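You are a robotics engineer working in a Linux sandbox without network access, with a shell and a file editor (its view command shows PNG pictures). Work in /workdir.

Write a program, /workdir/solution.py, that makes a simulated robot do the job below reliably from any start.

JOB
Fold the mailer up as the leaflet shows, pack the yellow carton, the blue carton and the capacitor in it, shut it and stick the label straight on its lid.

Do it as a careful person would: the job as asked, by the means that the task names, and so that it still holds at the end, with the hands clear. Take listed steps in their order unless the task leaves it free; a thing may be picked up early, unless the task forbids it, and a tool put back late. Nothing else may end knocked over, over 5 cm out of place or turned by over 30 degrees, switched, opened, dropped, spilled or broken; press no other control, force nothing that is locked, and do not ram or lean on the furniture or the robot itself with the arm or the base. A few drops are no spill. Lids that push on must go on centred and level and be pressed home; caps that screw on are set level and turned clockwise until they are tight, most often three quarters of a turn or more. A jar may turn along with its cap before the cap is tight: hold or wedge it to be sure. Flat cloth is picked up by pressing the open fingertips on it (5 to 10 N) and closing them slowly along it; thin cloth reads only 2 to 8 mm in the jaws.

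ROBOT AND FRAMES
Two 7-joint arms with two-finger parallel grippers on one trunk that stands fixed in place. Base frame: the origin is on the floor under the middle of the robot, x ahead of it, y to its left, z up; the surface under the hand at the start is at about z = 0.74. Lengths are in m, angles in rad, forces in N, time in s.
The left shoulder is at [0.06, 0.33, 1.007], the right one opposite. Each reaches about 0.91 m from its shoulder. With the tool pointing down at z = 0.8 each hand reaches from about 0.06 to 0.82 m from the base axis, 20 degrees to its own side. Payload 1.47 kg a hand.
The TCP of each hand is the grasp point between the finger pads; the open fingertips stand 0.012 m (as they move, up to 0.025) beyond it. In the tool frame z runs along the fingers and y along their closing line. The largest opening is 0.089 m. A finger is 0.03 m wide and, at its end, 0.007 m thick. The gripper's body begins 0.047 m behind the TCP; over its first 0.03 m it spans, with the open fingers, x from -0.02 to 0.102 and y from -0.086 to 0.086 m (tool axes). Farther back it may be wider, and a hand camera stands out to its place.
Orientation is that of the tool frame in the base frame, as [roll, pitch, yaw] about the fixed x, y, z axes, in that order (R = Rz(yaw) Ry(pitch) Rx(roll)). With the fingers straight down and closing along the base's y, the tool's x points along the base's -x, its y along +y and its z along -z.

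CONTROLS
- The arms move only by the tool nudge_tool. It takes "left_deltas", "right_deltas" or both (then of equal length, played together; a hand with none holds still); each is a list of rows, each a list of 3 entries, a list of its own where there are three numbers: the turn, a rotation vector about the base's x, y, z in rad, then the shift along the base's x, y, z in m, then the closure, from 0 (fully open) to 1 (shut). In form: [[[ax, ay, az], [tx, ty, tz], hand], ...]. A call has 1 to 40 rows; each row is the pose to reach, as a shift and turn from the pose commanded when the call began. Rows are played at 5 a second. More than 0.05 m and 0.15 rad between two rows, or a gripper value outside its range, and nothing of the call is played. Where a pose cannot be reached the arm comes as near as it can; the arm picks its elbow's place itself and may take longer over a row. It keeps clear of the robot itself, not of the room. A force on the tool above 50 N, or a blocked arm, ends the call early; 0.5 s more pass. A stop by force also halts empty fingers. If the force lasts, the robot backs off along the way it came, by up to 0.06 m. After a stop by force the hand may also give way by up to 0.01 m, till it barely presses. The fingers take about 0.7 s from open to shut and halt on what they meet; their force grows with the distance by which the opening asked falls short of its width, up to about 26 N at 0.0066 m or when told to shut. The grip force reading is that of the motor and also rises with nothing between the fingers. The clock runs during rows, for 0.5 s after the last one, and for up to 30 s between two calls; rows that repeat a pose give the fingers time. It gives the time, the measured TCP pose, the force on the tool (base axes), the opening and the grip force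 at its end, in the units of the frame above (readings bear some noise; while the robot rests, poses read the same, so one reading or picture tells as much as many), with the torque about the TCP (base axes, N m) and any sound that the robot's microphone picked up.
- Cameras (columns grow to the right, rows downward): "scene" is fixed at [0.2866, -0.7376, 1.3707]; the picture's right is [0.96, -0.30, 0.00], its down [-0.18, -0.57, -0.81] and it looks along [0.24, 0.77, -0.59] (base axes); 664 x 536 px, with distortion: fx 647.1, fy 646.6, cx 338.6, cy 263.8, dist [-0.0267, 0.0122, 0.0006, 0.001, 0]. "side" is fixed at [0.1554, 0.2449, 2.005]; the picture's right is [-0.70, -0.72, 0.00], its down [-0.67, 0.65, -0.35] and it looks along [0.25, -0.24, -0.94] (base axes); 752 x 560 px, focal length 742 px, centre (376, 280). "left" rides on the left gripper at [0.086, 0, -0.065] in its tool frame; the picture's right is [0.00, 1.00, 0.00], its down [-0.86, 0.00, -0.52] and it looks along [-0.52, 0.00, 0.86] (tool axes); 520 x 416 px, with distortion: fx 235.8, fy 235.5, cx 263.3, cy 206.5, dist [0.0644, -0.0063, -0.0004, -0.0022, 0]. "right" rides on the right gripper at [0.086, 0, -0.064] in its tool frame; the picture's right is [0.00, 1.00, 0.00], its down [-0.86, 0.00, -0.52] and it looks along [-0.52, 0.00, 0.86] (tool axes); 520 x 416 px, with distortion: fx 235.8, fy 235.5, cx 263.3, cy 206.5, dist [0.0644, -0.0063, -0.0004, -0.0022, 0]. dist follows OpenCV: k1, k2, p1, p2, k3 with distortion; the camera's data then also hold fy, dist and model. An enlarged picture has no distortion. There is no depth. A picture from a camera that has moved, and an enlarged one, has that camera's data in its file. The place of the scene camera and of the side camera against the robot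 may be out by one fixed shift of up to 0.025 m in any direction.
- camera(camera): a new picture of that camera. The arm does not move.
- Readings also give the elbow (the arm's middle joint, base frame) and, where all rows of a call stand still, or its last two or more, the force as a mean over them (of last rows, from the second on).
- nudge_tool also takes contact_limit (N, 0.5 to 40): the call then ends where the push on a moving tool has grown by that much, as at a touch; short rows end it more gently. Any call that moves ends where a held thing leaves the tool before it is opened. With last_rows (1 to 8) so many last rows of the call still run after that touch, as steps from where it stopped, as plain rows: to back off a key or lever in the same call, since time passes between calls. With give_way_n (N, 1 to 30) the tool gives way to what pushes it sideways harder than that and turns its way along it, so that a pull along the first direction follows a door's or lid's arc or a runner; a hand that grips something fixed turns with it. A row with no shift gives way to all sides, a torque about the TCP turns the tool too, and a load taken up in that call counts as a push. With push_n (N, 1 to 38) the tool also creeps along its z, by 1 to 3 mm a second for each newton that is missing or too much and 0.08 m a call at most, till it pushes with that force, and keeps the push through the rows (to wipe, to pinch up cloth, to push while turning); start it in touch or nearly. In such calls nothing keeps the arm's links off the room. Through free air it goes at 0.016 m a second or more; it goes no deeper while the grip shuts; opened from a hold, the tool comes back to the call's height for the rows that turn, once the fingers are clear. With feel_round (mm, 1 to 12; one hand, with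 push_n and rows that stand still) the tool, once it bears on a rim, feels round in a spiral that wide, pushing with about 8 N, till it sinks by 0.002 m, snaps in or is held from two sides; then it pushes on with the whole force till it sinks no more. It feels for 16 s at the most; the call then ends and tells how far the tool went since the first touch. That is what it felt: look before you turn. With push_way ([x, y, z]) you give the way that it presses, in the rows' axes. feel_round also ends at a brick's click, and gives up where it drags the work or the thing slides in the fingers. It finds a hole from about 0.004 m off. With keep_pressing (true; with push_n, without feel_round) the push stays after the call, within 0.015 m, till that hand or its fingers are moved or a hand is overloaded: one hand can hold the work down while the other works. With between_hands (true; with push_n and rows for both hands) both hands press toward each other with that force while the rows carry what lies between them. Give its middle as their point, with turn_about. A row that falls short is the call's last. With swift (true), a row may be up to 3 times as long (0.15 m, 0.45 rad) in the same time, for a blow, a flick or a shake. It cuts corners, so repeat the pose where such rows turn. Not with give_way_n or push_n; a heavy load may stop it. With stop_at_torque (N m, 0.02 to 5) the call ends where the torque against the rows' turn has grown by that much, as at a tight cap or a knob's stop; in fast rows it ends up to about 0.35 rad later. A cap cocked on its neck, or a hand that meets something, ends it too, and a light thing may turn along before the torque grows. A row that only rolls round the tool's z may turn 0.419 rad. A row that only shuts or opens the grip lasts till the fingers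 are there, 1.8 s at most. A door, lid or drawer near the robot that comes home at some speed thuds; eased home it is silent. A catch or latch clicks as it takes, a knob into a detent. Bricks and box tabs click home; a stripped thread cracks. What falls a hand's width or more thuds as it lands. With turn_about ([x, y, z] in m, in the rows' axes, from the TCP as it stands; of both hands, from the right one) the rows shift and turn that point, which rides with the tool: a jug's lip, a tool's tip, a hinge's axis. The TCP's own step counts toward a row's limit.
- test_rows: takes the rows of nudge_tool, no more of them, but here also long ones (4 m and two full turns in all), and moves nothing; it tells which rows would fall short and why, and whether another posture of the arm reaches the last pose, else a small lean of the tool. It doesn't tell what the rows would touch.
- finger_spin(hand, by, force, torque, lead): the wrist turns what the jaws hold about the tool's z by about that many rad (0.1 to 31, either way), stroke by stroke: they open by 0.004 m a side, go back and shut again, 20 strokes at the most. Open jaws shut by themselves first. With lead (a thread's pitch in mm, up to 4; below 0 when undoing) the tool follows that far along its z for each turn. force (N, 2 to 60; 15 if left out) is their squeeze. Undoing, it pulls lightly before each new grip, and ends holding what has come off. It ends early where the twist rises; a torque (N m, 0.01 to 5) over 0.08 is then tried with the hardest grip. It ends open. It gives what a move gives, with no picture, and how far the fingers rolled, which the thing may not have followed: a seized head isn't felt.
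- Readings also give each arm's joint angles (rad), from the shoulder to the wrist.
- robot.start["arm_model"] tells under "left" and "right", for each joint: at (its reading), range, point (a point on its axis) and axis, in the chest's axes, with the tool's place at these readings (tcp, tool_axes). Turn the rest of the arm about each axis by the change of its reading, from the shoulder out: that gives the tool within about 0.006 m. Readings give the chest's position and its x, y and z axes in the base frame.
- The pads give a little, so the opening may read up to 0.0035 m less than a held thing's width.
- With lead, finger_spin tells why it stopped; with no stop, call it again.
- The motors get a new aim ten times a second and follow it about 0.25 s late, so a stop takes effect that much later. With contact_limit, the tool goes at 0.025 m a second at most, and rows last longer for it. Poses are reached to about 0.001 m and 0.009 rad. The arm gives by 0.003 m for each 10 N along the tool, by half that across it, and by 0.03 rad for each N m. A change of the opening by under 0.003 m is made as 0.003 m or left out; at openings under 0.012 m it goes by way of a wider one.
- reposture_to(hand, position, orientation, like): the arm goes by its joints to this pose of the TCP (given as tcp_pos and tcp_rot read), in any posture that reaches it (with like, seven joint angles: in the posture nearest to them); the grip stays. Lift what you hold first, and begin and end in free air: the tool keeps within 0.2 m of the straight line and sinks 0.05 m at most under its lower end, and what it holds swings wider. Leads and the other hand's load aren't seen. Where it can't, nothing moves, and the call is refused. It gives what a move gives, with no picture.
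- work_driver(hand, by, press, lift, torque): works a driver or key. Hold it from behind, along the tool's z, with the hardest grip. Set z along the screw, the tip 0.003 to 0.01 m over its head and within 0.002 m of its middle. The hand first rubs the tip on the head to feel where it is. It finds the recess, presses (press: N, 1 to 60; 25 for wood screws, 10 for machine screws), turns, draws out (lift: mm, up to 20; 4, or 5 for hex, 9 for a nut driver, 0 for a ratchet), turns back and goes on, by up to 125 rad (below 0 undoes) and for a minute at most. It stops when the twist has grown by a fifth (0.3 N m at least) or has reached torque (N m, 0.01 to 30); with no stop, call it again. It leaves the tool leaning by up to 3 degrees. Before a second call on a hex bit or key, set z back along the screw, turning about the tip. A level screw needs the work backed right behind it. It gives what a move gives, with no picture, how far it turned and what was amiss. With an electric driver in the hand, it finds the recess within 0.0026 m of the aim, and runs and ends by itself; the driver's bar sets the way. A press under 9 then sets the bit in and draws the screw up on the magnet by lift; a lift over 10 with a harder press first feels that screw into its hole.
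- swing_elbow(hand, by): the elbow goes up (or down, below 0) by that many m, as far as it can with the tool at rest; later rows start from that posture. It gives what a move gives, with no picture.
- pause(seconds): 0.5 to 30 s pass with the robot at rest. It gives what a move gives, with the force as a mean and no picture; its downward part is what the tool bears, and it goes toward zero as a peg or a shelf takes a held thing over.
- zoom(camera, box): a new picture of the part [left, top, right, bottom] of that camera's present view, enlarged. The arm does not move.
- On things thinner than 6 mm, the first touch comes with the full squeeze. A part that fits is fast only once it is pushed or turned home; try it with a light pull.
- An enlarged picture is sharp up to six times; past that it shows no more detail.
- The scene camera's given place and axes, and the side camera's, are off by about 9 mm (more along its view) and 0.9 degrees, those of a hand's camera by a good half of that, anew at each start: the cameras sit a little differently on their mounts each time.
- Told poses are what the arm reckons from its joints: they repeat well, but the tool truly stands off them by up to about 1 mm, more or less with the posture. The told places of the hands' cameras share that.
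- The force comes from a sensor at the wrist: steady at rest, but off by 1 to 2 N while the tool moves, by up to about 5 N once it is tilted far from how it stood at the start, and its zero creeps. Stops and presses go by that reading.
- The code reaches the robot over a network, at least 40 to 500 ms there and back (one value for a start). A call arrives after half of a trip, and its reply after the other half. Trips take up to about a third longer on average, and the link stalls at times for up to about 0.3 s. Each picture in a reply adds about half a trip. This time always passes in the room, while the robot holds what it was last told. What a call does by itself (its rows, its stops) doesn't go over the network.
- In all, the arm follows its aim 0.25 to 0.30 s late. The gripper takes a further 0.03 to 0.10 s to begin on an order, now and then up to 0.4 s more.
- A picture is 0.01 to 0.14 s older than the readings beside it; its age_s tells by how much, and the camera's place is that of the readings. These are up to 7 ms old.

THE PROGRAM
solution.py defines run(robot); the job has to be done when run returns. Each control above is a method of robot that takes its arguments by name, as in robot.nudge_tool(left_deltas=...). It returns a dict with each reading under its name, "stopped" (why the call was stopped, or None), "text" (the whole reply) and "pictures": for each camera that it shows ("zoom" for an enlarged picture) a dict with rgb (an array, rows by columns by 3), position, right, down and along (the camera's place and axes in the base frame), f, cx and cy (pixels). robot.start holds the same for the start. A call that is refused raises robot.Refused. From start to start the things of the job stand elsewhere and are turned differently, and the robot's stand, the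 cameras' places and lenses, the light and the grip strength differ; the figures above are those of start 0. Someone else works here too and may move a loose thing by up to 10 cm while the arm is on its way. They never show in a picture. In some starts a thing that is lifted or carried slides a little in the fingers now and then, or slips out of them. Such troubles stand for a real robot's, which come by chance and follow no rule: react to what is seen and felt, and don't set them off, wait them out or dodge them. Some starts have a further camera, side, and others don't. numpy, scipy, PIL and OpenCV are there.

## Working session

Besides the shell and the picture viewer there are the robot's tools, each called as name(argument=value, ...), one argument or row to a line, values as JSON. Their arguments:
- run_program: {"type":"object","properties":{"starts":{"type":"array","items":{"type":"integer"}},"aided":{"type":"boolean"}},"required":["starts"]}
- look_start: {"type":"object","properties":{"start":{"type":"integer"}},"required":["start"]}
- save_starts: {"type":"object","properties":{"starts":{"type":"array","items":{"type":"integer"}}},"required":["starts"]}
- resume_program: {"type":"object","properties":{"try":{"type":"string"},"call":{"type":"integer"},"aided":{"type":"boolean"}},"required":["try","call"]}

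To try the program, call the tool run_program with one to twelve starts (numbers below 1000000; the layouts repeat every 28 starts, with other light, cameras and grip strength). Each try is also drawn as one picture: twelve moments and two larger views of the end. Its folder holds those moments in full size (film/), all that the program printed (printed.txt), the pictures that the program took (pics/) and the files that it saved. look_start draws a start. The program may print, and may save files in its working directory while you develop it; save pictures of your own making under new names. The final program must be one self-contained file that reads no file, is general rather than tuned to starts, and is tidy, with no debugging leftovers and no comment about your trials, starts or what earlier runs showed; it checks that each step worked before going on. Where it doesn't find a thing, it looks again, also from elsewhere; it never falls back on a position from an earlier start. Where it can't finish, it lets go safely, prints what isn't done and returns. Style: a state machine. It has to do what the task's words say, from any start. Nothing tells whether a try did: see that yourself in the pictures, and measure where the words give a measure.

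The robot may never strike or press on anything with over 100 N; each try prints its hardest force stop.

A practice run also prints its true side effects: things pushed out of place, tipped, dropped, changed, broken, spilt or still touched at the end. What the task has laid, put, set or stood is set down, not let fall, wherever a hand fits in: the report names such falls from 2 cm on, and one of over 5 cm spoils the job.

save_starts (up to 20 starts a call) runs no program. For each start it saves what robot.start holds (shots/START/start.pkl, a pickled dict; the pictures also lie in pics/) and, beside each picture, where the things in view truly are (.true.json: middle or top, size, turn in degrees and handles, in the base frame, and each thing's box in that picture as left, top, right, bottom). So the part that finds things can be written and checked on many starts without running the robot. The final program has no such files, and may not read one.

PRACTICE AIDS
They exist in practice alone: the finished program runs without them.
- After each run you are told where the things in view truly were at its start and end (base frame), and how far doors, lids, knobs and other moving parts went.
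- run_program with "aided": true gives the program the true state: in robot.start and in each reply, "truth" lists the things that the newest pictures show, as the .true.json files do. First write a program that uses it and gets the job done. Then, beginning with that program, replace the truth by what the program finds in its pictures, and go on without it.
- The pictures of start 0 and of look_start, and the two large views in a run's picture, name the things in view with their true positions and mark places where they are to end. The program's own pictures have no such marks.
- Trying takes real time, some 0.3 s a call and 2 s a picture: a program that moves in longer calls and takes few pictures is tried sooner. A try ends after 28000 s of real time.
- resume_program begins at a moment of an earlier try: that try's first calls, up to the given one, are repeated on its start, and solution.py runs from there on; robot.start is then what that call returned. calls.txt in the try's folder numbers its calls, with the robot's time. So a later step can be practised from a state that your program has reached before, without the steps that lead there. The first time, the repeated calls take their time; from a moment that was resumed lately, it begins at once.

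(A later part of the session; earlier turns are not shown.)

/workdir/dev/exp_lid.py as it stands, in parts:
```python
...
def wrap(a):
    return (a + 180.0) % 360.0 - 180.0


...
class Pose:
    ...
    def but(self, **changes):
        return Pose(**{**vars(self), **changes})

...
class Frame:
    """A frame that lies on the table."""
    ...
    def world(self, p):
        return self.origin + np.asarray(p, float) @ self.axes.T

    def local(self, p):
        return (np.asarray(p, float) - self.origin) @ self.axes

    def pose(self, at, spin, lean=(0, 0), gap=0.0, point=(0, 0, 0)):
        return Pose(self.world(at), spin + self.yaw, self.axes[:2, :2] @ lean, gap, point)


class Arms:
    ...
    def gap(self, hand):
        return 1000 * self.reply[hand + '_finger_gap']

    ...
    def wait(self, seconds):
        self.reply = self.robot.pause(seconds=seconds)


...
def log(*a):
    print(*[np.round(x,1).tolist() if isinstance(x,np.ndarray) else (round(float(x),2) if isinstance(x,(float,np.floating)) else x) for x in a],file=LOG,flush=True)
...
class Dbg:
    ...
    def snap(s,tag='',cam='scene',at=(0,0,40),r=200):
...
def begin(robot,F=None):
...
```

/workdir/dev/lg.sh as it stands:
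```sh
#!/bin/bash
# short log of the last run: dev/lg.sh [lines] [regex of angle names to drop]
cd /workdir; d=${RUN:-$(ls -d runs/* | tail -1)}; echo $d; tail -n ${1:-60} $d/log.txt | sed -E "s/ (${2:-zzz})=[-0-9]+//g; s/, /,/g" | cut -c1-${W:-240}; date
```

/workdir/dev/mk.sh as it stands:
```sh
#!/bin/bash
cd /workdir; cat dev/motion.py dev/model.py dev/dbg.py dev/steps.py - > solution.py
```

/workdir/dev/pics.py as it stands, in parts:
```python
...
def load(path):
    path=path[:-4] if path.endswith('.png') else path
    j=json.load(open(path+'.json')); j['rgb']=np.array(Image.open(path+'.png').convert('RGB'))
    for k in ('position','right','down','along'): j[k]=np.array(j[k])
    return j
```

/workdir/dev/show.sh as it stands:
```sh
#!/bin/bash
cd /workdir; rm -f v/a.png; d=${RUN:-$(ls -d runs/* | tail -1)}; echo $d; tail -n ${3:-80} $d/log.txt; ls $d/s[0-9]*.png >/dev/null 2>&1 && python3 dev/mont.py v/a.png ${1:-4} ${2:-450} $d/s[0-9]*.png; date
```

View /workdir/v/a.png

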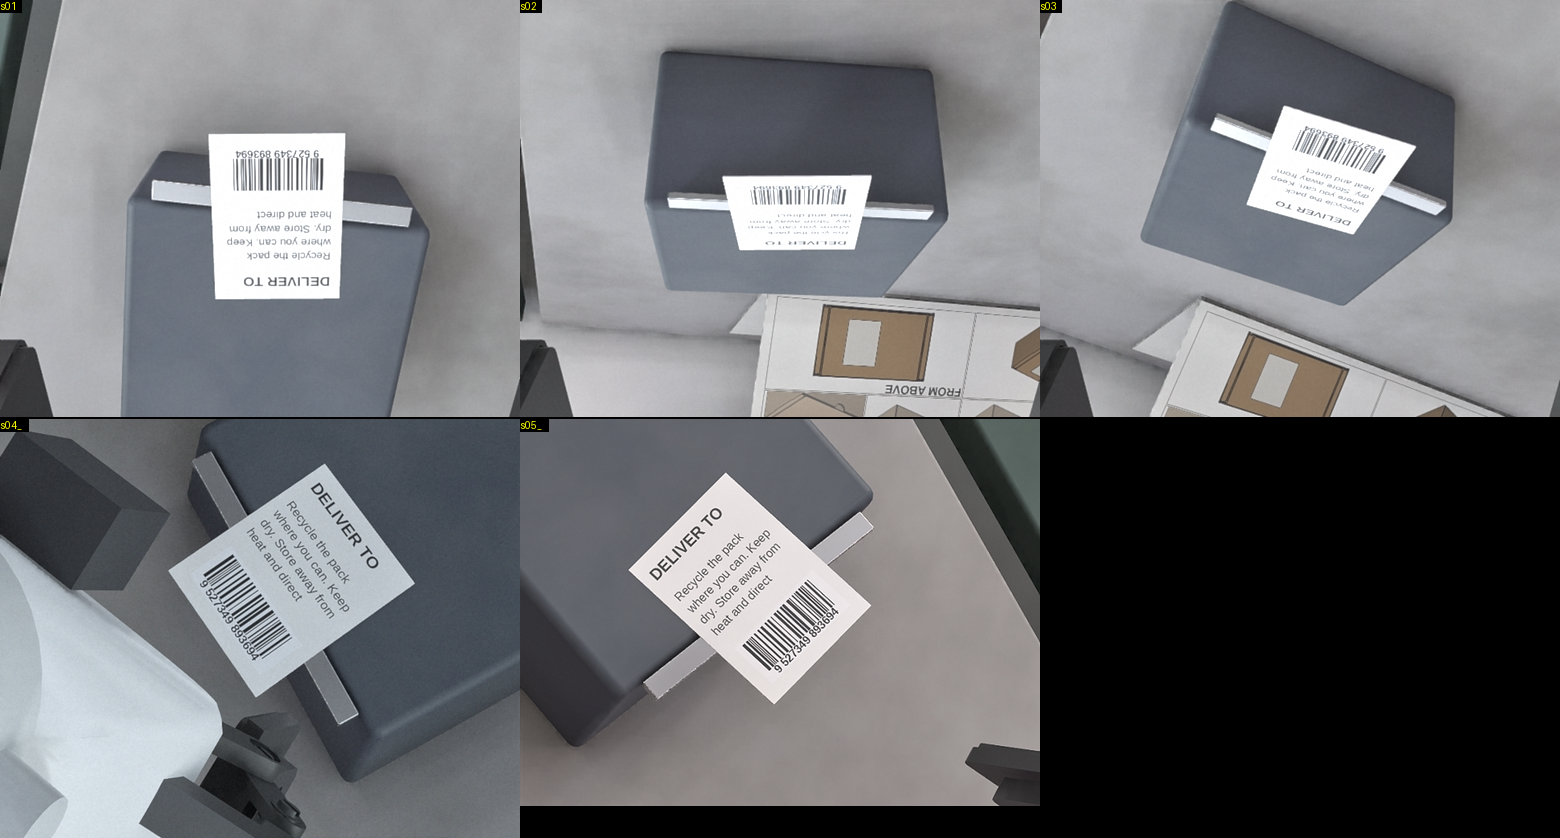

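```bash
cd /workdir; ls shots/24 shots/24/pics; cat dev/pics.py; cat dev/mont.py; python3 - <<'EOF'
import json
for s in range(28):
  for cam in ('scene','side','left','right'):
    try: T=json.load(open(f'shots/{s}/pics/000_{cam}.true.json'))
    except: continue
    T=T if isinstance(T,list) else T['things']
    for t in T:
      if not t['name'].startswith('mailer') and t['name'] not in ('label','capacitor','yellow carton','blue carton','label feeder') and s in (0,24): print(s,cam,t)
EOF
```

```text
shots/24:
pics
start.pkl

shots/24/pics:
000_left.json
000_left.png
000_left.true.json
000_right.json
000_right.png
000_right.true.json
000_scene.json
000_scene.png
000_scene.true.json
000_side.json
000_side.png
000_side.true.json
import json, numpy as np, cv2
from PIL import Image
def load(path):
    path=path[:-4] if path.endswith('.png') else path
    j=json.load(open(path+'.json')); j['rgb']=np.array(Image.open(path+'.png').convert('RGB'))
    for k in ('position','right','down','along'): j[k]=np.array(j[k])
    return j
#!/usr/bin/env python3
"""mont.py out cols width files..."""
import sys
from PIL import Image, ImageDraw
out,cols,w=sys.argv[1],int(sys.argv[2]),int(sys.argv[3]); fs=sys.argv[4:]
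ims=[Image.open(f).convert('RGB') for f in fs]
h=max(int(i.size[1]*w/i.size[0]) for i in ims)
rows=(len(ims)+cols-1)//cols
W=Image.new('RGB',(cols*w,rows*h))
for k,(i,f) in enumerate(zip(ims,fs)):
    j=i.resize((w,int(i.size[1]*w/i.size[0])),Image.LANCZOS)
    d=ImageDraw.Draw(j); n=f.split('/')[-1][:-4]; d.rectangle([0,0,7*len(n),12],fill='black'); d.text((1,0),n,fill='yellow')
    W.paste(j,((k%cols)*w,(k//cols)*h))
W.save(out)
```

look_start(
  start=24,
)

```text
time: 0.0
left_tcp_pos: [0.4231, 0.188, 1.0623]
left_tcp_rot: [-3.141, 0.002, 3.14]
left_force: [0.0, 0.0, 0.0]
left_torque: [0.0, 0.0, 0.0]
left_finger_gap: 0.0888
left_grip_force: 0.2
left_joint angles: [0.677, -0.316, -0.257, 2.077, -0.08, 1.37, -2.697]
left_elbow: [0.0351, 0.367, 1.3009]
right_tcp_pos: [0.381, -0.0934, 1.0753]
right_tcp_rot: [3.14, 0.0, 3.14]
right_force: [0.0, 0.0, 0.0]
right_torque: [0.0, 0.0, 0.0]
right_finger_gap: 0.0888
right_grip_force: 0.1
right_joint angles: [0.869, -0.279, -0.201, 2.012, -0.054, 1.401, -2.454]
right_elbow: [0.0479, -0.3609, 1.3032]
chest position: [-0.0, -0.0001, 1.007]
chest axes: [[1.0, -0.0002, 0.0], [0.0002, 1.0, 0.0], [0.0, 0.0, 1.0]]
pictures: runs/044_start24/pics/000_scene.png, runs/044_start24/pics/000_right.png, runs/044_start24/pics/000_left.png, runs/044_start24/pics/000_side.png
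```

View /workdir/runs/044_start24/pics/000_scene.png

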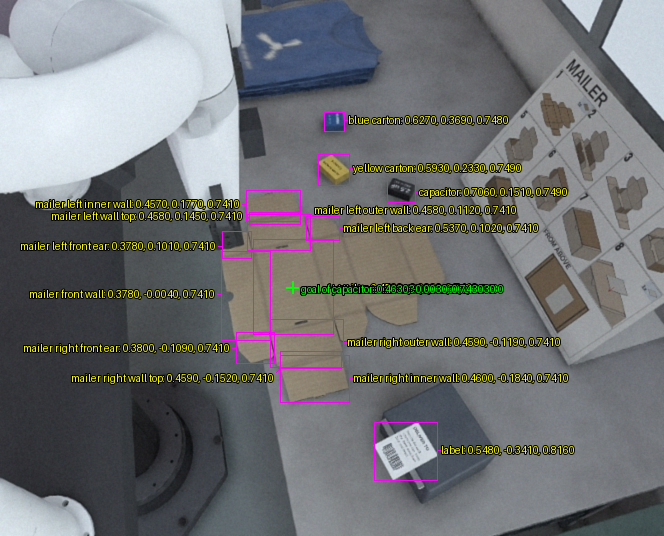

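```bash
cd /workdir; mkdir -p /tmp/m; python3 - <<'EOF'
from PIL import Image
for s in range(28):
    im=Image.open(f'shots/{s}/pics/000_scene.png'); im.save(f'/tmp/m/{s:02d}.png')
EOF
python3 dev/mont.py v/b.png 5 390 /tmp/m/0*.png /tmp/m/1[0-4].png; python3 dev/mont.py v/c.png 5 390 /tmp/m/1[5-9].png /tmp/m/2*.png
```

```text
(no output)
```

View /workdir/v/b.png

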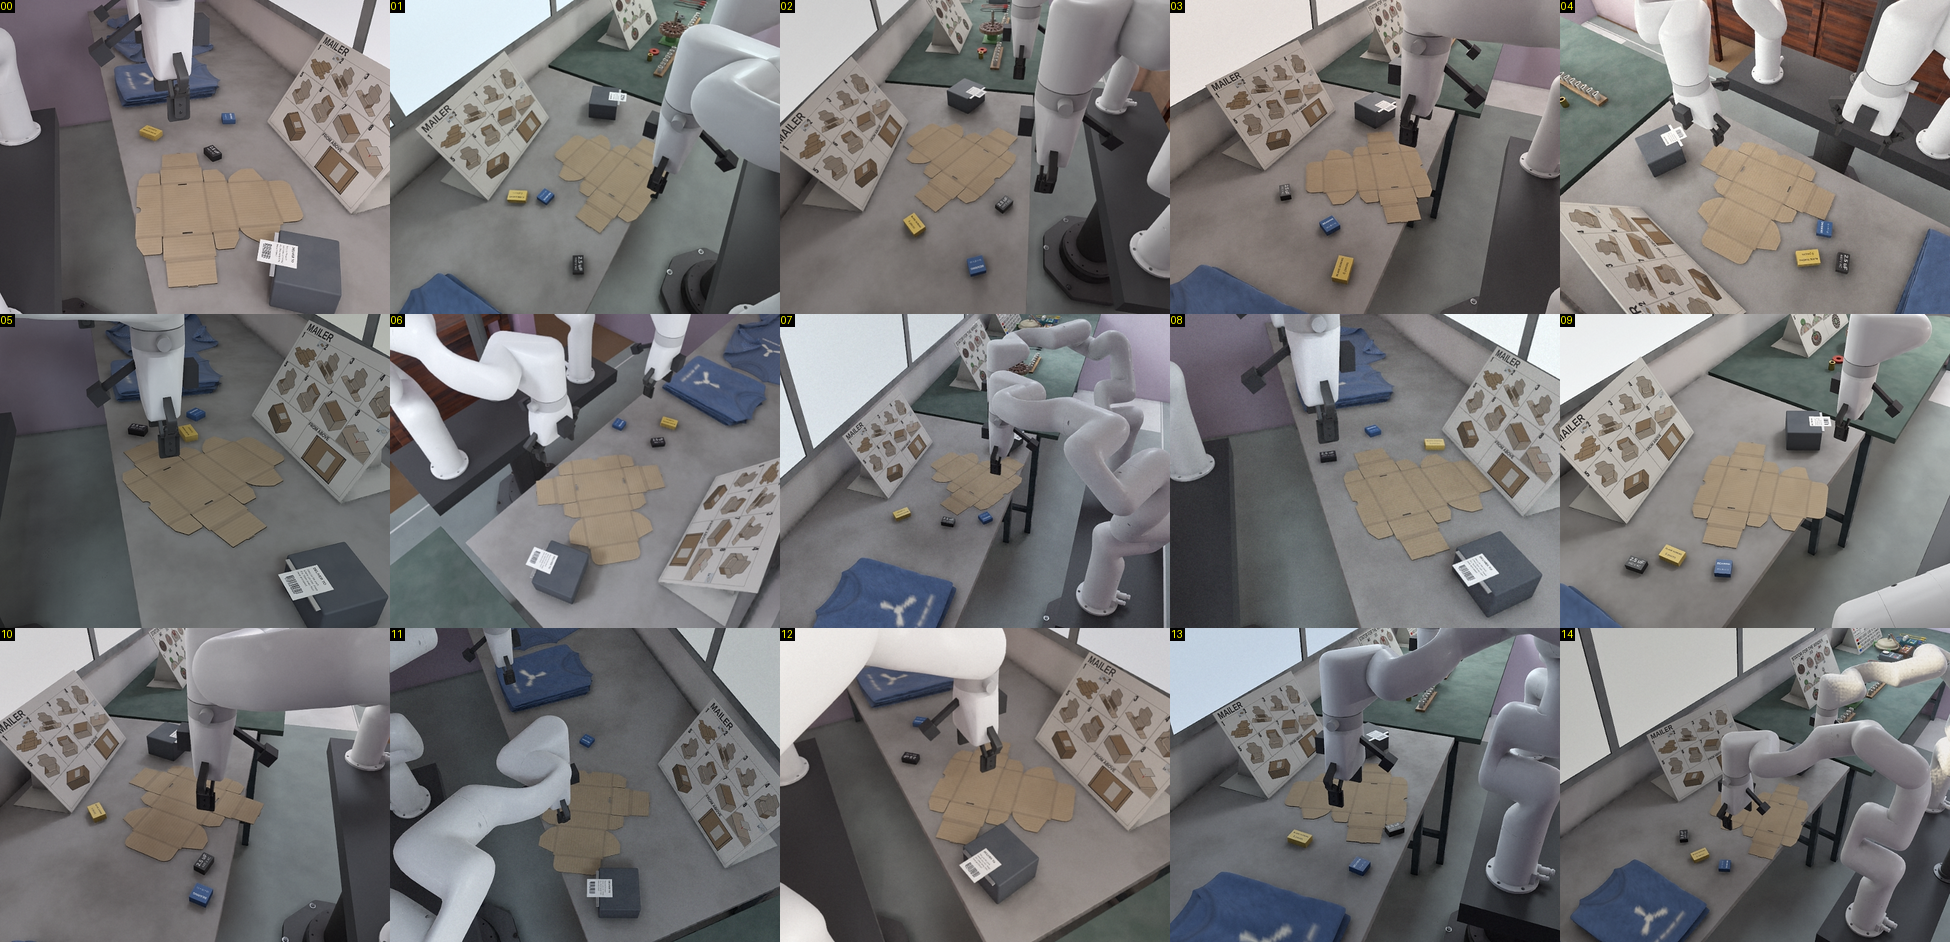

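View /workdir/v/c.png

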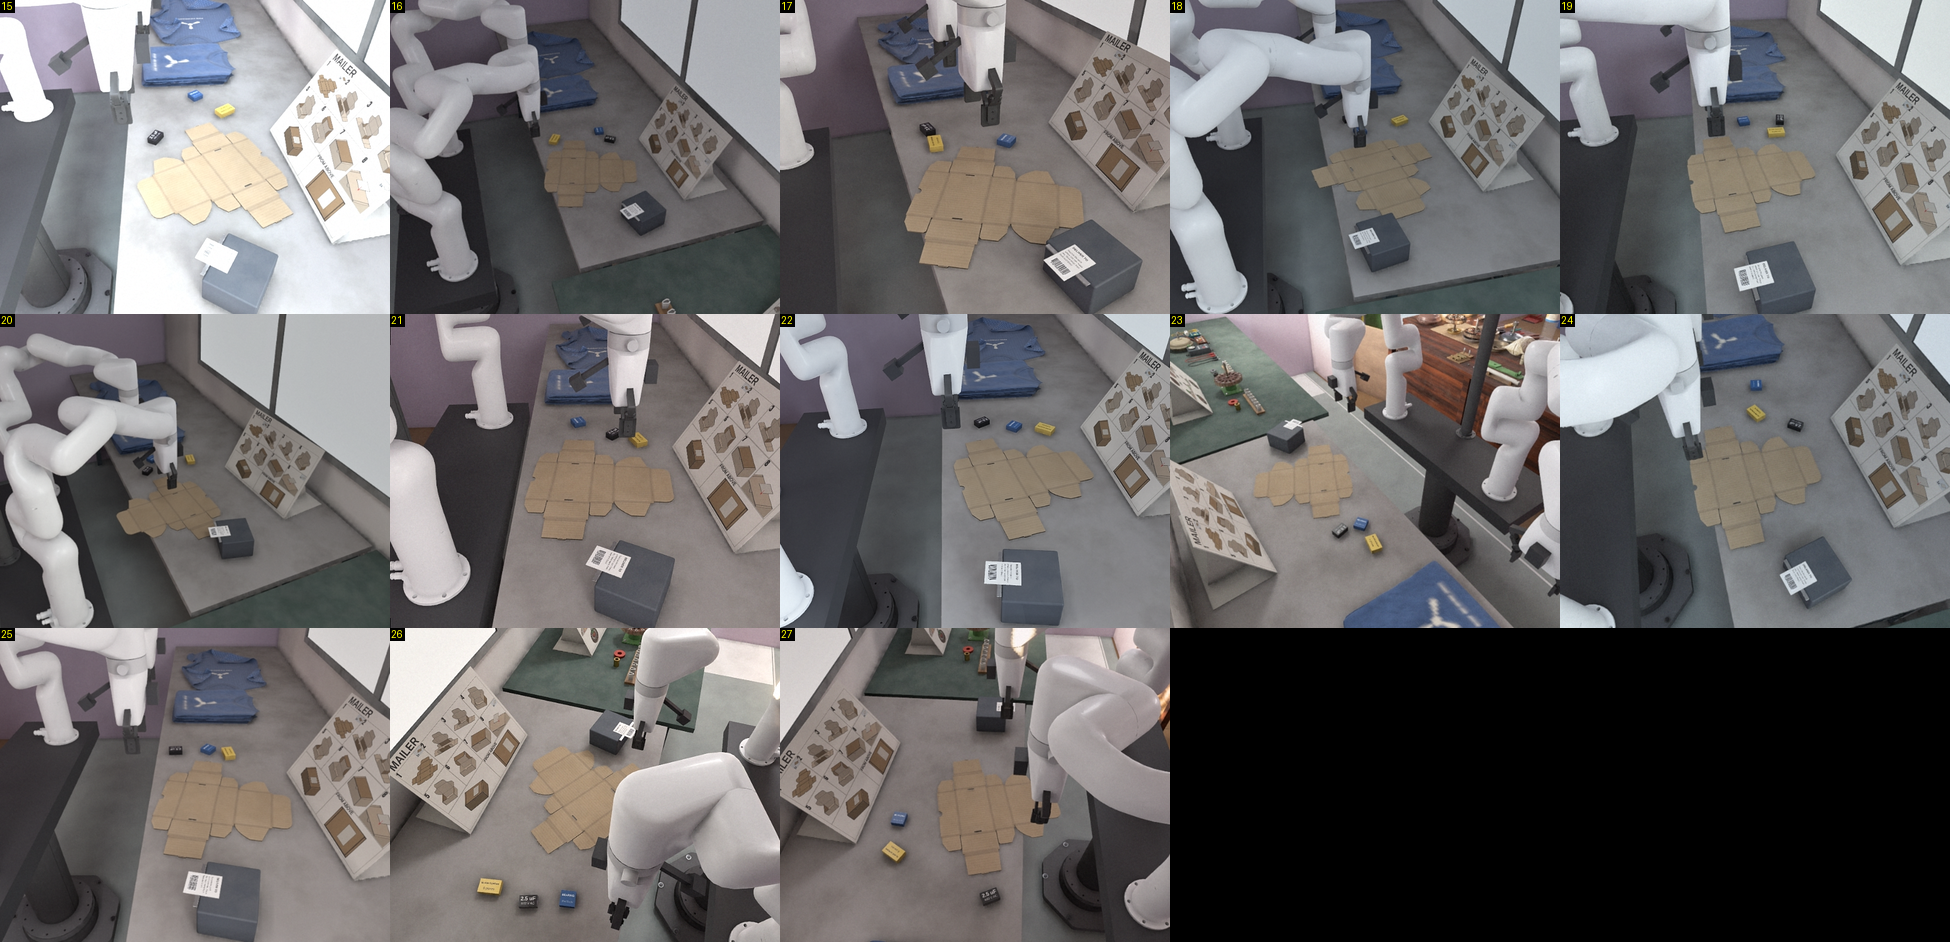

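```bash
cd /workdir; ls runs/003_start0 runs/003_start0/pics runs/043_start24/pics | head -60; python3 - <<'EOF'
from PIL import Image
import numpy as np
c={0:(574,285),17:(570,292),21:(572,328),24:(571,298),25:(562,345),5:(549,258),8:(552,222),22:(617,290)}
W=Image.new('RGB',(1600,800))
for k,(s,(x,y)) in enumerate(c.items()):
    im=Image.open(f'shots/{s}/pics/000_scene.png').crop((x-50,y-50,x+50,y+50)).resize((400,400),Image.BICUBIC); W.paste(im,((k%4)*400,(k//4)*400))
W.save('v/a.png')
EOF
```

```text
runs/003_start0:
calls.txt
film
film.png
pics
printed.txt
solution.py

runs/003_start0/pics:
000_left.json
000_left.png
000_right.json
000_right.png
000_scene.json
000_scene.png
000_side.json
000_side.png
001_zoom.json
001_zoom.png
002_zoom.json
002_zoom.png
003_zoom.json
003_zoom.png
004_zoom.json
004_zoom.png
005_zoom.json
005_zoom.png
006_zoom.json
006_zoom.png
007_zoom.json
007_zoom.png
008_zoom.json
008_zoom.png

runs/043_start24/pics:
273_zoom.json
273_zoom.png
275_zoom.json
275_zoom.png
277_zoom.json
277_zoom.png
279_zoom.json
279_zoom.png
280_scene.json
280_scene.png
281_zoom.json
281_zoom.png
282_side.json
282_side.png
283_zoom.json
283_zoom.png
```

View /workdir/v/a.png

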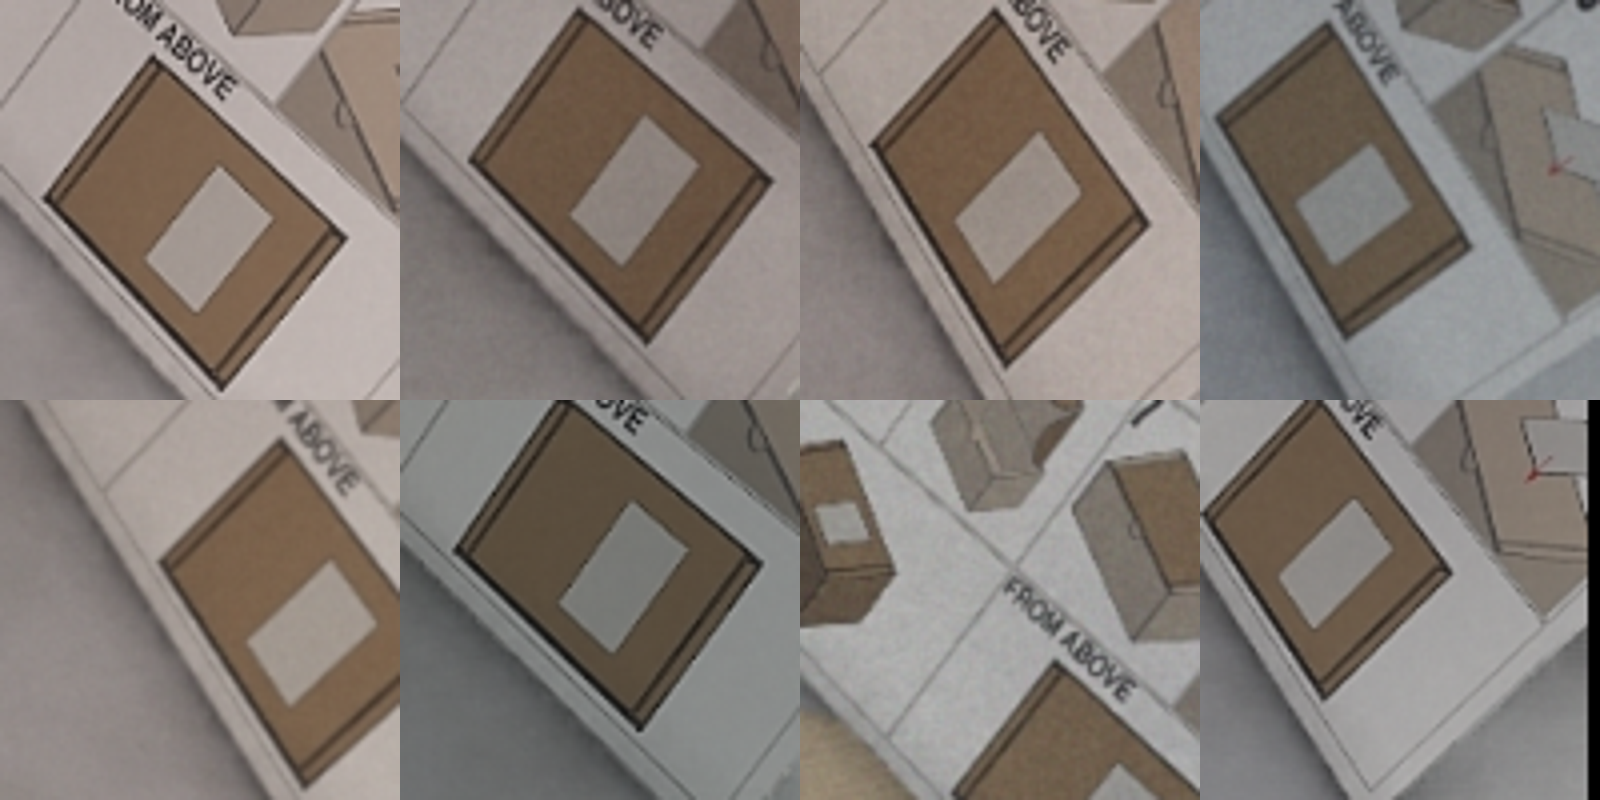

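```bash
cd /workdir; python3 - <<'EOF'
import cv2,numpy as np
D=np.float32([[-87.3,53.1],[87.3,53.1],[87.3,-53.1],[-87.3,-53.1]])
for box,lab in (([(153,57),(347,237),(222,390),(44,198)],[(219,166),(274,218),(197,314),(146,259)]),
 ([(581,9),(773,179),(647,345),(469,160)],[(647,114),(700,163),(621,268),(569,214)]),
 ([(995,10),(1149,224),(1004,368),(871,146)],[(1040,131),(1083,191),(994,284),(954,220)]),
 ([(1331,22),(1472,244),(1346,339),(1214,119)],[(1373,142),(1413,206),(1336,266),(1296,204)])):
    H=cv2.getPerspectiveTransform(np.float32(box),D); L=cv2.perspectiveTransform(np.float32([lab]),H)[0]; print(L.round(1).tolist(),L.mean(0))
EOF
python3 dev/mont.py v/a.png 4 480 runs/003_start0/pics/00[1-8]_zoom.png
```

```text
[[-3.5999999046325684, 33.5], [45.29999923706055, 33.70000076293945], [45.5, -34.20000076293945], [-3.200000047683716, -33.599998474121094]] [20.993544   -0.18277359]
[[-3.700000047683716, 34.400001525878906], [44.400001525878906, 34.099998474121094], [44.5, -34.599998474121094], [-5.300000190734863, -34.099998474121094]] [19.97974    -0.03508759]
[[-4.0, 34.599998474121094], [44.099998474121094, 35.099998474121094], [45.099998474121094, -33.400001525878906], [-4.599999904632568, -33.599998474121094]] [20.145248   0.6738081]
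[[-5.199999809265137, 33.599998474121094], [44.599998474121094, 33.5], [44.900001525878906, -32.79999923706055], [-4.800000190734863, -34.29999923706055]] [ 1.9879070e+01 -2.9687881e-03]
```

View /workdir/v/a.png

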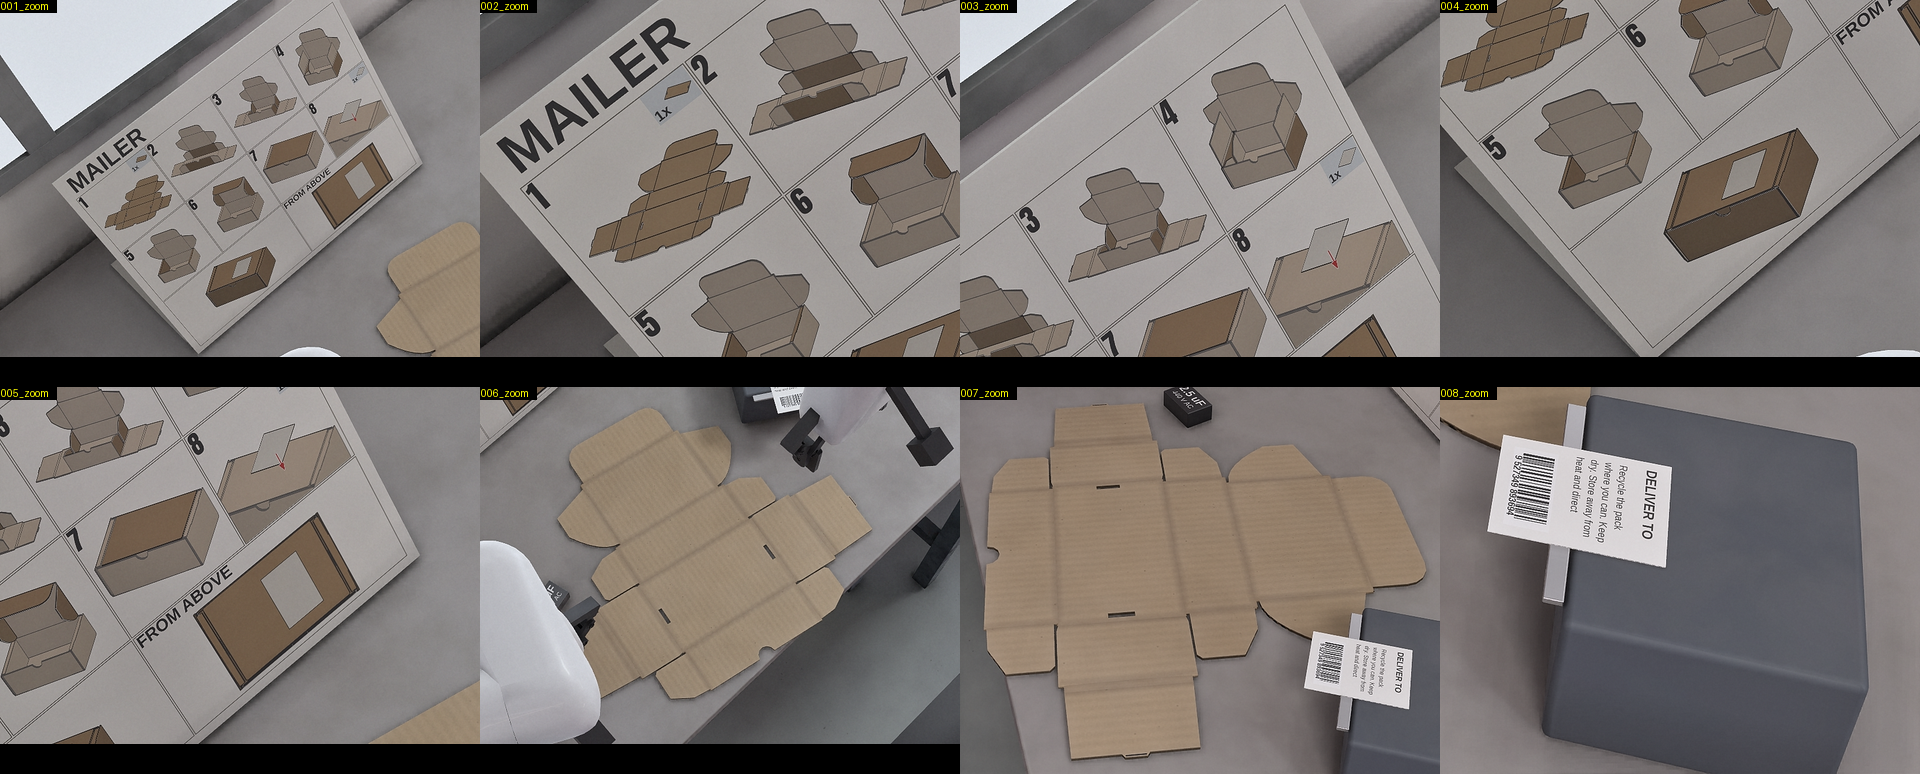

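```bash
cd /workdir
dev/mk.sh <<'EOF'
def run(robot):
    a,d,go=begin(robot,Frame(500,-13,-82)); B=d.F
    L=Frame(549,-341,-71,815.5)
    def lab(z):
        for t in z.get('truth',[]):
            if t['name']=='label': log('   label',L.local(1000*np.array(t['centre'])),B.local(1000*np.array(t['centre'])),t['yaw'],t['tilt'],t['size'],t['foot_top_z'])
    def look(at,cam='scene',r=70):
        d.F=Frame(at[0],at[1],0,at[2]); z=d.snap(at=(0,0,0),r=r,cam=cam); d.F=B; lab(z)
    H=lambda v,z,gap,p=22: L.pose((0,v,z),0,(0,-(90-p)),gap)
    go('turn',right=[L.pose((0,-60,150),0,gap=24),H(-70,40,24)],dwell=1)
    go('near',right=[H(-50,6,24),H(-22,0,24)],dwell=1)
    look(L.origin)
    go('pinch',right=[H(-22,1,12),H(-22,3,0)],dwell=3); log(a.gap('right'),a.reply['right_grip_force'])
    look(L.origin)
    go('lift',right=[H(-21,10,0)],dwell=3,step=3); look(L.origin)
    go('lift',right=[H(-19,25,0)],dwell=3,step=3); look(L.origin)
    go('lift',right=[H(-30,60,0)],dwell=3,step=6); look(L.world((0,0,45))); look(L.world((0,0,45)),'side')
    log(a.gap('right'),a.reply['right_grip_force'])
EOF
```

```text
(no output)
```

resume_program(
  try="042_start24",
  call=215,
  aided=true,
)

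```text
start 24: the program ran to its end; ended at 494 s after 15 calls; force stops 0; side effects: sp label is still touched; picture: runs/045_start24/film.png
truly, at the start (base frame, m): mailer middle [0.459, -0.003, 0.741], turned -90.0 degrees; yellow carton middle [0.593, 0.233, 0.749], turned 115.0 degrees; mailer inside top [0.463, -0.003, 0.743], turned -90.0 degrees; blue carton middle [0.627, 0.369, 0.748], turned -101.0 degrees; capacitor middle [0.706, 0.151, 0.749], turned 141.0 degrees; label middle [0.548, -0.341, 0.816], turned -77.0 degrees; mailer left inner wall middle [0.457, 0.177, 0.741], turned to -0.0 degrees (shut 90.0, open 0.0); mailer left wall top middle [0.458, 0.145, 0.741], turned to -0.0 degrees (shut 90.0, open 0.0); mailer left outer wall middle [0.458, 0.112, 0.741], turned to -0.0 degrees (shut 90.0, open 0.0); mailer right front ear middle [0.38, -0.109, 0.741], turned to -0.0 degrees (shut 90.0, open 0.0); mailer left front ear middle [0.378, 0.101, 0.741], turned to -0.0 degrees (shut 90.0, open 0.0); mailer right outer wall middle [0.459, -0.119, 0.741], turned to -0.0 degrees (shut 90.0, open 0.0); mailer front wall middle [0.378, -0.004, 0.741], turned to -0.0 degrees (shut 90.0, open 0.0); mailer right wall top middle [0.459, -0.152, 0.741], turned to -0.0 degrees (shut 90.0, open 0.0); mailer left back ear middle [0.537, 0.102, 0.741], turned to 0.0 degrees (shut 90.0, open 0.0); mailer right inner wall middle [0.46, -0.184, 0.741], turned to -0.0 degrees (shut 90.0, open 0.0)
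truly, at the end (base frame, m): mailer middle [0.5, -0.013, 0.741], turned -82.0 degrees; yellow carton middle [0.593, 0.233, 0.749], turned 115.0 degrees; blue carton middle [0.627, 0.369, 0.748], turned -101.0 degrees; capacitor middle [0.706, 0.151, 0.749], turned 141.0 degrees; label middle [0.538, -0.345, 0.862], turned -71.0 degrees; label feeder middle [0.596, -0.33, 0.777], turned -77.0 degrees; mailer left wall top middle [0.488, 0.069, 0.801], turned to 81.9 degrees (shut 90.0, open 0.0); mailer left outer wall middle [0.488, 0.072, 0.771], turned to 89.6 degrees (shut 90.0, open 0.0); mailer left lid wing middle [0.491, 0.061, 0.777], turned to 90.3 degrees (shut 90.0, open 0.0); mailer left inner wall middle [0.489, 0.065, 0.773], turned to 97.4 degrees (shut 90.0, open 0.0); mailer lid middle [0.5, -0.013, 0.798], turned to 91.3 degrees (shut 90.0, open 0.0); mailer right wall top middle [0.512, -0.095, 0.801], turned to 82.7 degrees (shut 90.0, open 0.0); mailer front wall middle [0.449, -0.02, 0.771], turned to 89.1 degrees (shut 90.0, open 0.0); mailer tuck flap middle [0.452, -0.02, 0.77], turned to 88.2 degrees (shut 90.0, open 0.0); mailer right outer wall middle [0.512, -0.098, 0.771], turned to 89.6 degrees (shut 90.0, open 0.0); mailer right inner wall middle [0.511, -0.091, 0.773], turned to 96.5 degrees (shut 90.0, open 0.0)
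truly, parts that move: mailer left inner wall turns from 90 (shut) to 0 (open) degrees: -0 at the start, -0 to 97.4 on the way, 97.4 at the end; mailer left wall top turns from 90 (shut) to 0 (open) degrees: -0 at the start, -0 to 81.9 on the way, 81.9 at the end; mailer left outer wall turns from 90 (shut) to 0 (open) degrees: -0 at the start, -0 to 89.6 on the way, 89.6 at the end; mailer right front ear turns from 90 (shut) to 0 (open) degrees: -0 at the start, -0 to 89.4 on the way, 89.4 at the end; mailer left front ear turns from 90 (shut) to 0 (open) degrees: -0 at the start, -0 to 89.4 on the way, 89.4 at the end; mailer right outer wall turns from 90 (shut) to 0 (open) degrees: -0 at the start, -0 to 89.6 on the way, 89.6 at the end; mailer front wall turns from 90 (shut) to 0 (open) degrees: -0 at the start, -0 to 89.1 on the way, 89.1 at the end; mailer right wall top turns from 90 (shut) to 0 (open) degrees: -0 at the start, -0 to 82.7 on the way, 82.7 at the end
```

```bash
cd /workdir; W=250 dev/lg.sh 50 'Lfe|Lbe|Rfe|Rbe|Lin|Lout|Rin|Rout|Ltop|Rtop|Lwing|Rwing|F|B|tuck' | grep -v snap; dev/show.sh 3 520 0
```

```text
runs/045_start24
turn t 480.2 l [-200.0,-63.0,200.1] [0.1,-0.2,0.3] r [344.4,-66.0,115.7] [-1.0,0.9,1.1] | M[0,0,1] y0 t0 lid=91 
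near t 481.7 l [-199.9,-63.0,200.1] [-0.1,0.0,0.3] r [335.7,-18.5,75.5] [-0.4,1.2,1.1] | M[0,0,1] y0 t0 lid=91 
   label [0.0,0.0,-0.5] [331.6,2.9,75.0] -71.0 0 [0.05,0.068,0.0] [0.815,0.816]
pinch t 484.1 l [-200.0,-63.1,200.1] [-0.0,0.0,0.3] r [335.4,-18.4,79.3] [-1.3,0.7,3.4] | M[0,0,1] y0 t0 lid=91 
0.3 23.5
   label [0.0,0.0,-0.5] [331.6,2.9,75.0] -71.0 1 [0.05,0.068,0.0] [0.815,0.816]
lift t 486.4 l [-200.0,-63.0,200.1] [-0.0,-0.0,0.3] r [335.6,-18.1,85.8] [-0.5,1.0,0.8] | M[0,0,1] y0 t0 lid=91 
   label [0.0,0.0,3.5] [331.6,2.9,79.0] -71.0 14 [0.05,0.068,0.0] [0.81,0.827]
lift t 489.4 l [-199.9,-63.0,200.1] [-0.0,0.0,0.3] r [335.4,-15.2,100.3] [-0.7,1.1,0.9] | M[0,0,1] y0 t0 lid=91 
   label [0.7,1.9,14.5] [331.9,4.9,90.0] -71.0 30 [0.05,0.068,0.0] [0.813,0.847]
lift t 492.6 l [-200.0,-63.0,200.1] [-0.0,0.0,0.3] r [337.3,-26.5,134.9] [-0.6,1.0,0.8] | M[0,0,1] y0 t0 lid=91 
   label [0.2,-11.7,46.5] [334.1,-8.6,122.0] -71.0 46 [0.05,0.068,0.0] [0.838,0.887]
   label [0.2,-11.7,46.5] [334.1,-8.6,122.0] -71.0 46 [0.05,0.068,0.0] [0.838,0.887]
0.3 22.5
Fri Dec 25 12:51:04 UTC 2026
runs/045_start24
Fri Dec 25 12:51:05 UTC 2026
```

View /workdir/v/a.png

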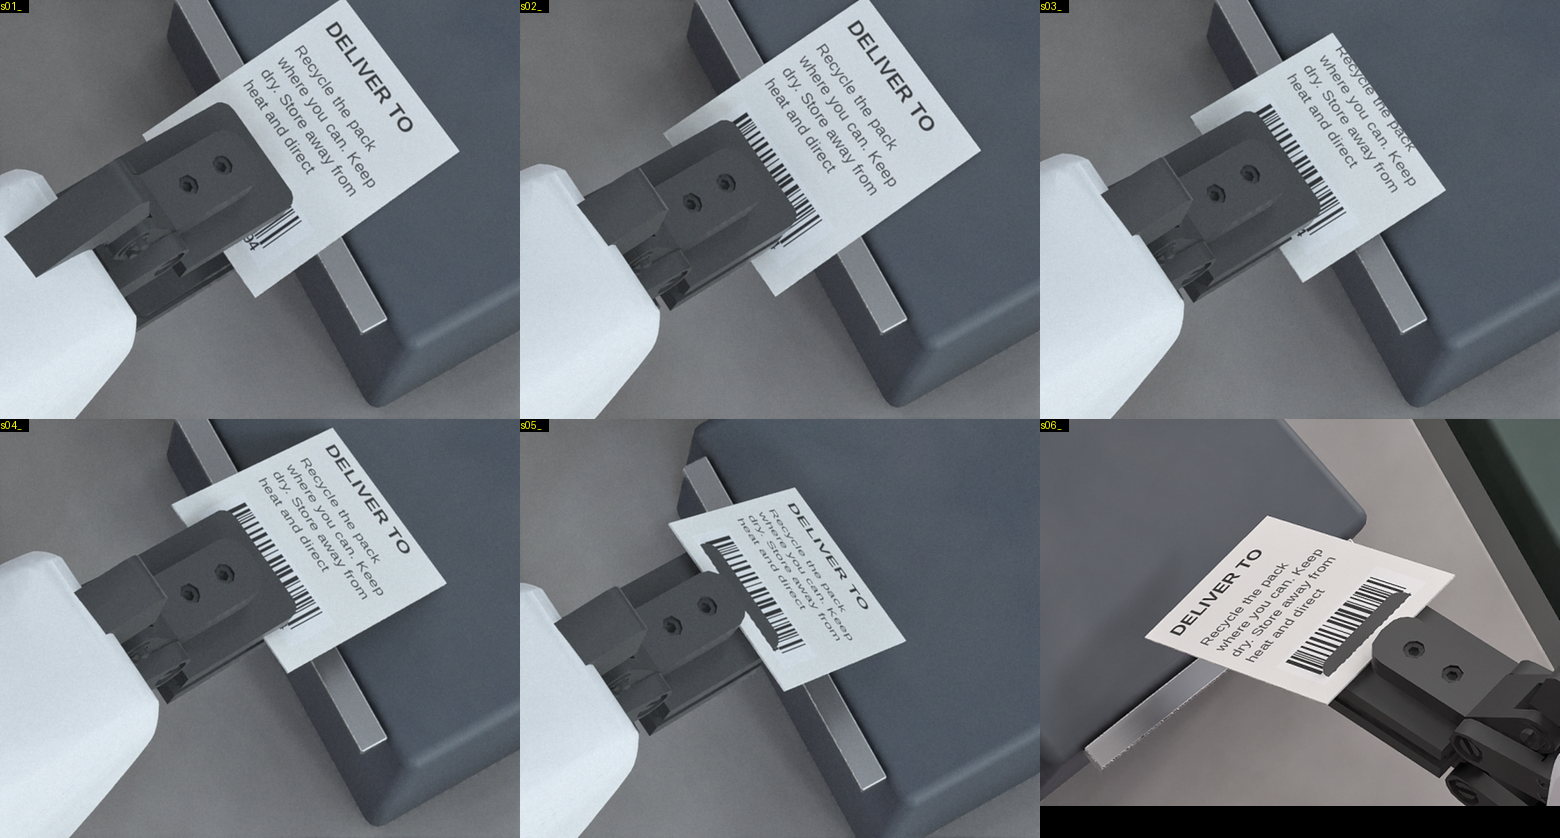

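```bash
cd /workdir; tail -1 runs/045_start24/calls.txt
cat >> dev/dbg.py <<'EOF'
def label_tools(d,B):
    def lab(z):
        for t in z.get('truth',[]):
            if t['name']=='label': log('   label',B.local(1000*np.array(t['centre'])),wrap(t['yaw']-B.yaw),t['tilt'],np.array(t['foot_top_z'])*1000-740)
    def look(at,cam='scene',r=70):
        d.F=Frame(at[0],at[1],0,at[2]); z=d.snap(at=(0,0,0),r=r,cam=cam); d.F=B; lab(z)
    return lab,look
EOF
dev/mk.sh <<'EOF'
def run(robot):
    a,d,go=begin(robot,Frame(500,-13,-82)); B=d.F; a.aim['right']=a.aim['right'].but(gap=0)
    lab,look=label_tools(d,B)
    H=lambda v,z,gap,p=22: B.pose((20,v,z),0,(0,-(90-p)),gap)
    a.wait(5); lab(a.reply)
    go('over',right=[H(-22,135,0)],dwell=1); lab(a.reply)
    look(B.world((20,0,100)),'side')
    a.wait(5); lab(a.reply)
    for z in (115,105,95,85,77,71):
        go('down',right=[H(-22,z,0)],dwell=2,step=5); lab(a.reply)
    look(B.world((20,0,65)),'side')
    go('open',right=[H(-22,75,10)],dwell=3); lab(a.reply); look(B.world((20,0,65)),'side')
    go('out',right=[H(-45,76,10)],dwell=2,step=4); lab(a.reply); look(B.world((20,0,65)),'side')
    go('out',right=[H(-70,90,10),H(-90,140,10)],dwell=2,step=10); lab(a.reply); look(B.world((20,0,65)),'side',r=110)
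EOF
```

```text
230 493.6 s zoom
```

resume_program(
  try="045_start24",
  call=230,
  aided=true,
)

```text
start 24: the program ran to its end; ended at 527 s after 18 calls; force stops 0; side effects: sp label is still touched; picture: runs/046_start24/film.png
truly, at the start (base frame, m): mailer middle [0.459, -0.003, 0.741], turned -90.0 degrees; yellow carton middle [0.593, 0.233, 0.749], turned 115.0 degrees; mailer inside top [0.463, -0.003, 0.743], turned -90.0 degrees; blue carton middle [0.627, 0.369, 0.748], turned -101.0 degrees; capacitor middle [0.706, 0.151, 0.749], turned 141.0 degrees; label middle [0.548, -0.341, 0.816], turned -77.0 degrees; mailer left inner wall middle [0.457, 0.177, 0.741], turned to -0.0 degrees (shut 90.0, open 0.0); mailer left wall top middle [0.458, 0.145, 0.741], turned to -0.0 degrees (shut 90.0, open 0.0); mailer left outer wall middle [0.458, 0.112, 0.741], turned to -0.0 degrees (shut 90.0, open 0.0); mailer right front ear middle [0.38, -0.109, 0.741], turned to -0.0 degrees (shut 90.0, open 0.0); mailer left front ear middle [0.378, 0.101, 0.741], turned to -0.0 degrees (shut 90.0, open 0.0); mailer right outer wall middle [0.459, -0.119, 0.741], turned to -0.0 degrees (shut 90.0, open 0.0); mailer front wall middle [0.378, -0.004, 0.741], turned to -0.0 degrees (shut 90.0, open 0.0); mailer right wall top middle [0.459, -0.152, 0.741], turned to -0.0 degrees (shut 90.0, open 0.0); mailer left back ear middle [0.537, 0.102, 0.741], turned to 0.0 degrees (shut 90.0, open 0.0); mailer right inner wall middle [0.46, -0.184, 0.741], turned to -0.0 degrees (shut 90.0, open 0.0)
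truly, at the end (base frame, m): mailer middle [0.5, -0.013, 0.741], turned -82.0 degrees; yellow carton middle [0.593, 0.233, 0.749], turned 115.0 degrees; blue carton middle [0.627, 0.369, 0.748], turned -101.0 degrees; capacitor middle [0.706, 0.151, 0.749], turned 141.0 degrees; label middle [0.431, -0.04, 0.863], turned -76.0 degrees; mailer front wall middle [0.449, -0.02, 0.771], turned to 89.3 degrees (shut 90.0, open 0.0); mailer tuck flap middle [0.452, -0.02, 0.77], turned to 88.3 degrees (shut 90.0, open 0.0); mailer lid middle [0.5, -0.013, 0.798], turned to 91.3 degrees (shut 90.0, open 0.0); mailer right wall top middle [0.512, -0.095, 0.801], turned to 82.8 degrees (shut 90.0, open 0.0); mailer right front ear middle [0.483, -0.099, 0.77], turned to 89.4 degrees (shut 90.0, open 0.0); mailer right lid wing middle [0.511, -0.084, 0.777], turned to 96.2 degrees (shut 90.0, open 0.0); mailer right inner wall middle [0.511, -0.091, 0.773], turned to 96.5 degrees (shut 90.0, open 0.0); mailer left wall top middle [0.488, 0.069, 0.801], turned to 81.9 degrees (shut 90.0, open 0.0); mailer right outer wall middle [0.512, -0.098, 0.771], turned to 89.6 degrees (shut 90.0, open 0.0); mailer left lid wing middle [0.491, 0.061, 0.777], turned to 90.3 degrees (shut 90.0, open 0.0); mailer left inner wall middle [0.489, 0.065, 0.773], turned to 97.4 degrees (shut 90.0, open 0.0)
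truly, parts that move: mailer left inner wall turns from 90 (shut) to 0 (open) degrees: -0 at the start, -0 to 97.4 on the way, 97.4 at the end; mailer left wall top turns from 90 (shut) to 0 (open) degrees: -0 at the start, -0 to 81.9 on the way, 81.9 at the end; mailer left outer wall turns from 90 (shut) to 0 (open) degrees: -0 at the start, -0 to 89.6 on the way, 89.6 at the end; mailer right front ear turns from 90 (shut) to 0 (open) degrees: -0 at the start, -0 to 89.4 on the way, 89.4 at the end; mailer left front ear turns from 90 (shut) to 0 (open) degrees: -0 at the start, -0 to -0 on the way, -0 at the end; mailer right outer wall turns from 90 (shut) to 0 (open) degrees: -0 at the start, -0 to 89.6 on the way, 89.6 at the end; mailer front wall turns from 90 (shut) to 0 (open) degrees: -0 at the start, -0 to 89.3 on the way, 89.3 at the end; mailer right wall top turns from 90 (shut) to 0 (open) degrees: -0 at the start, -0 to 82.8 on the way, 82.8 at the end
```

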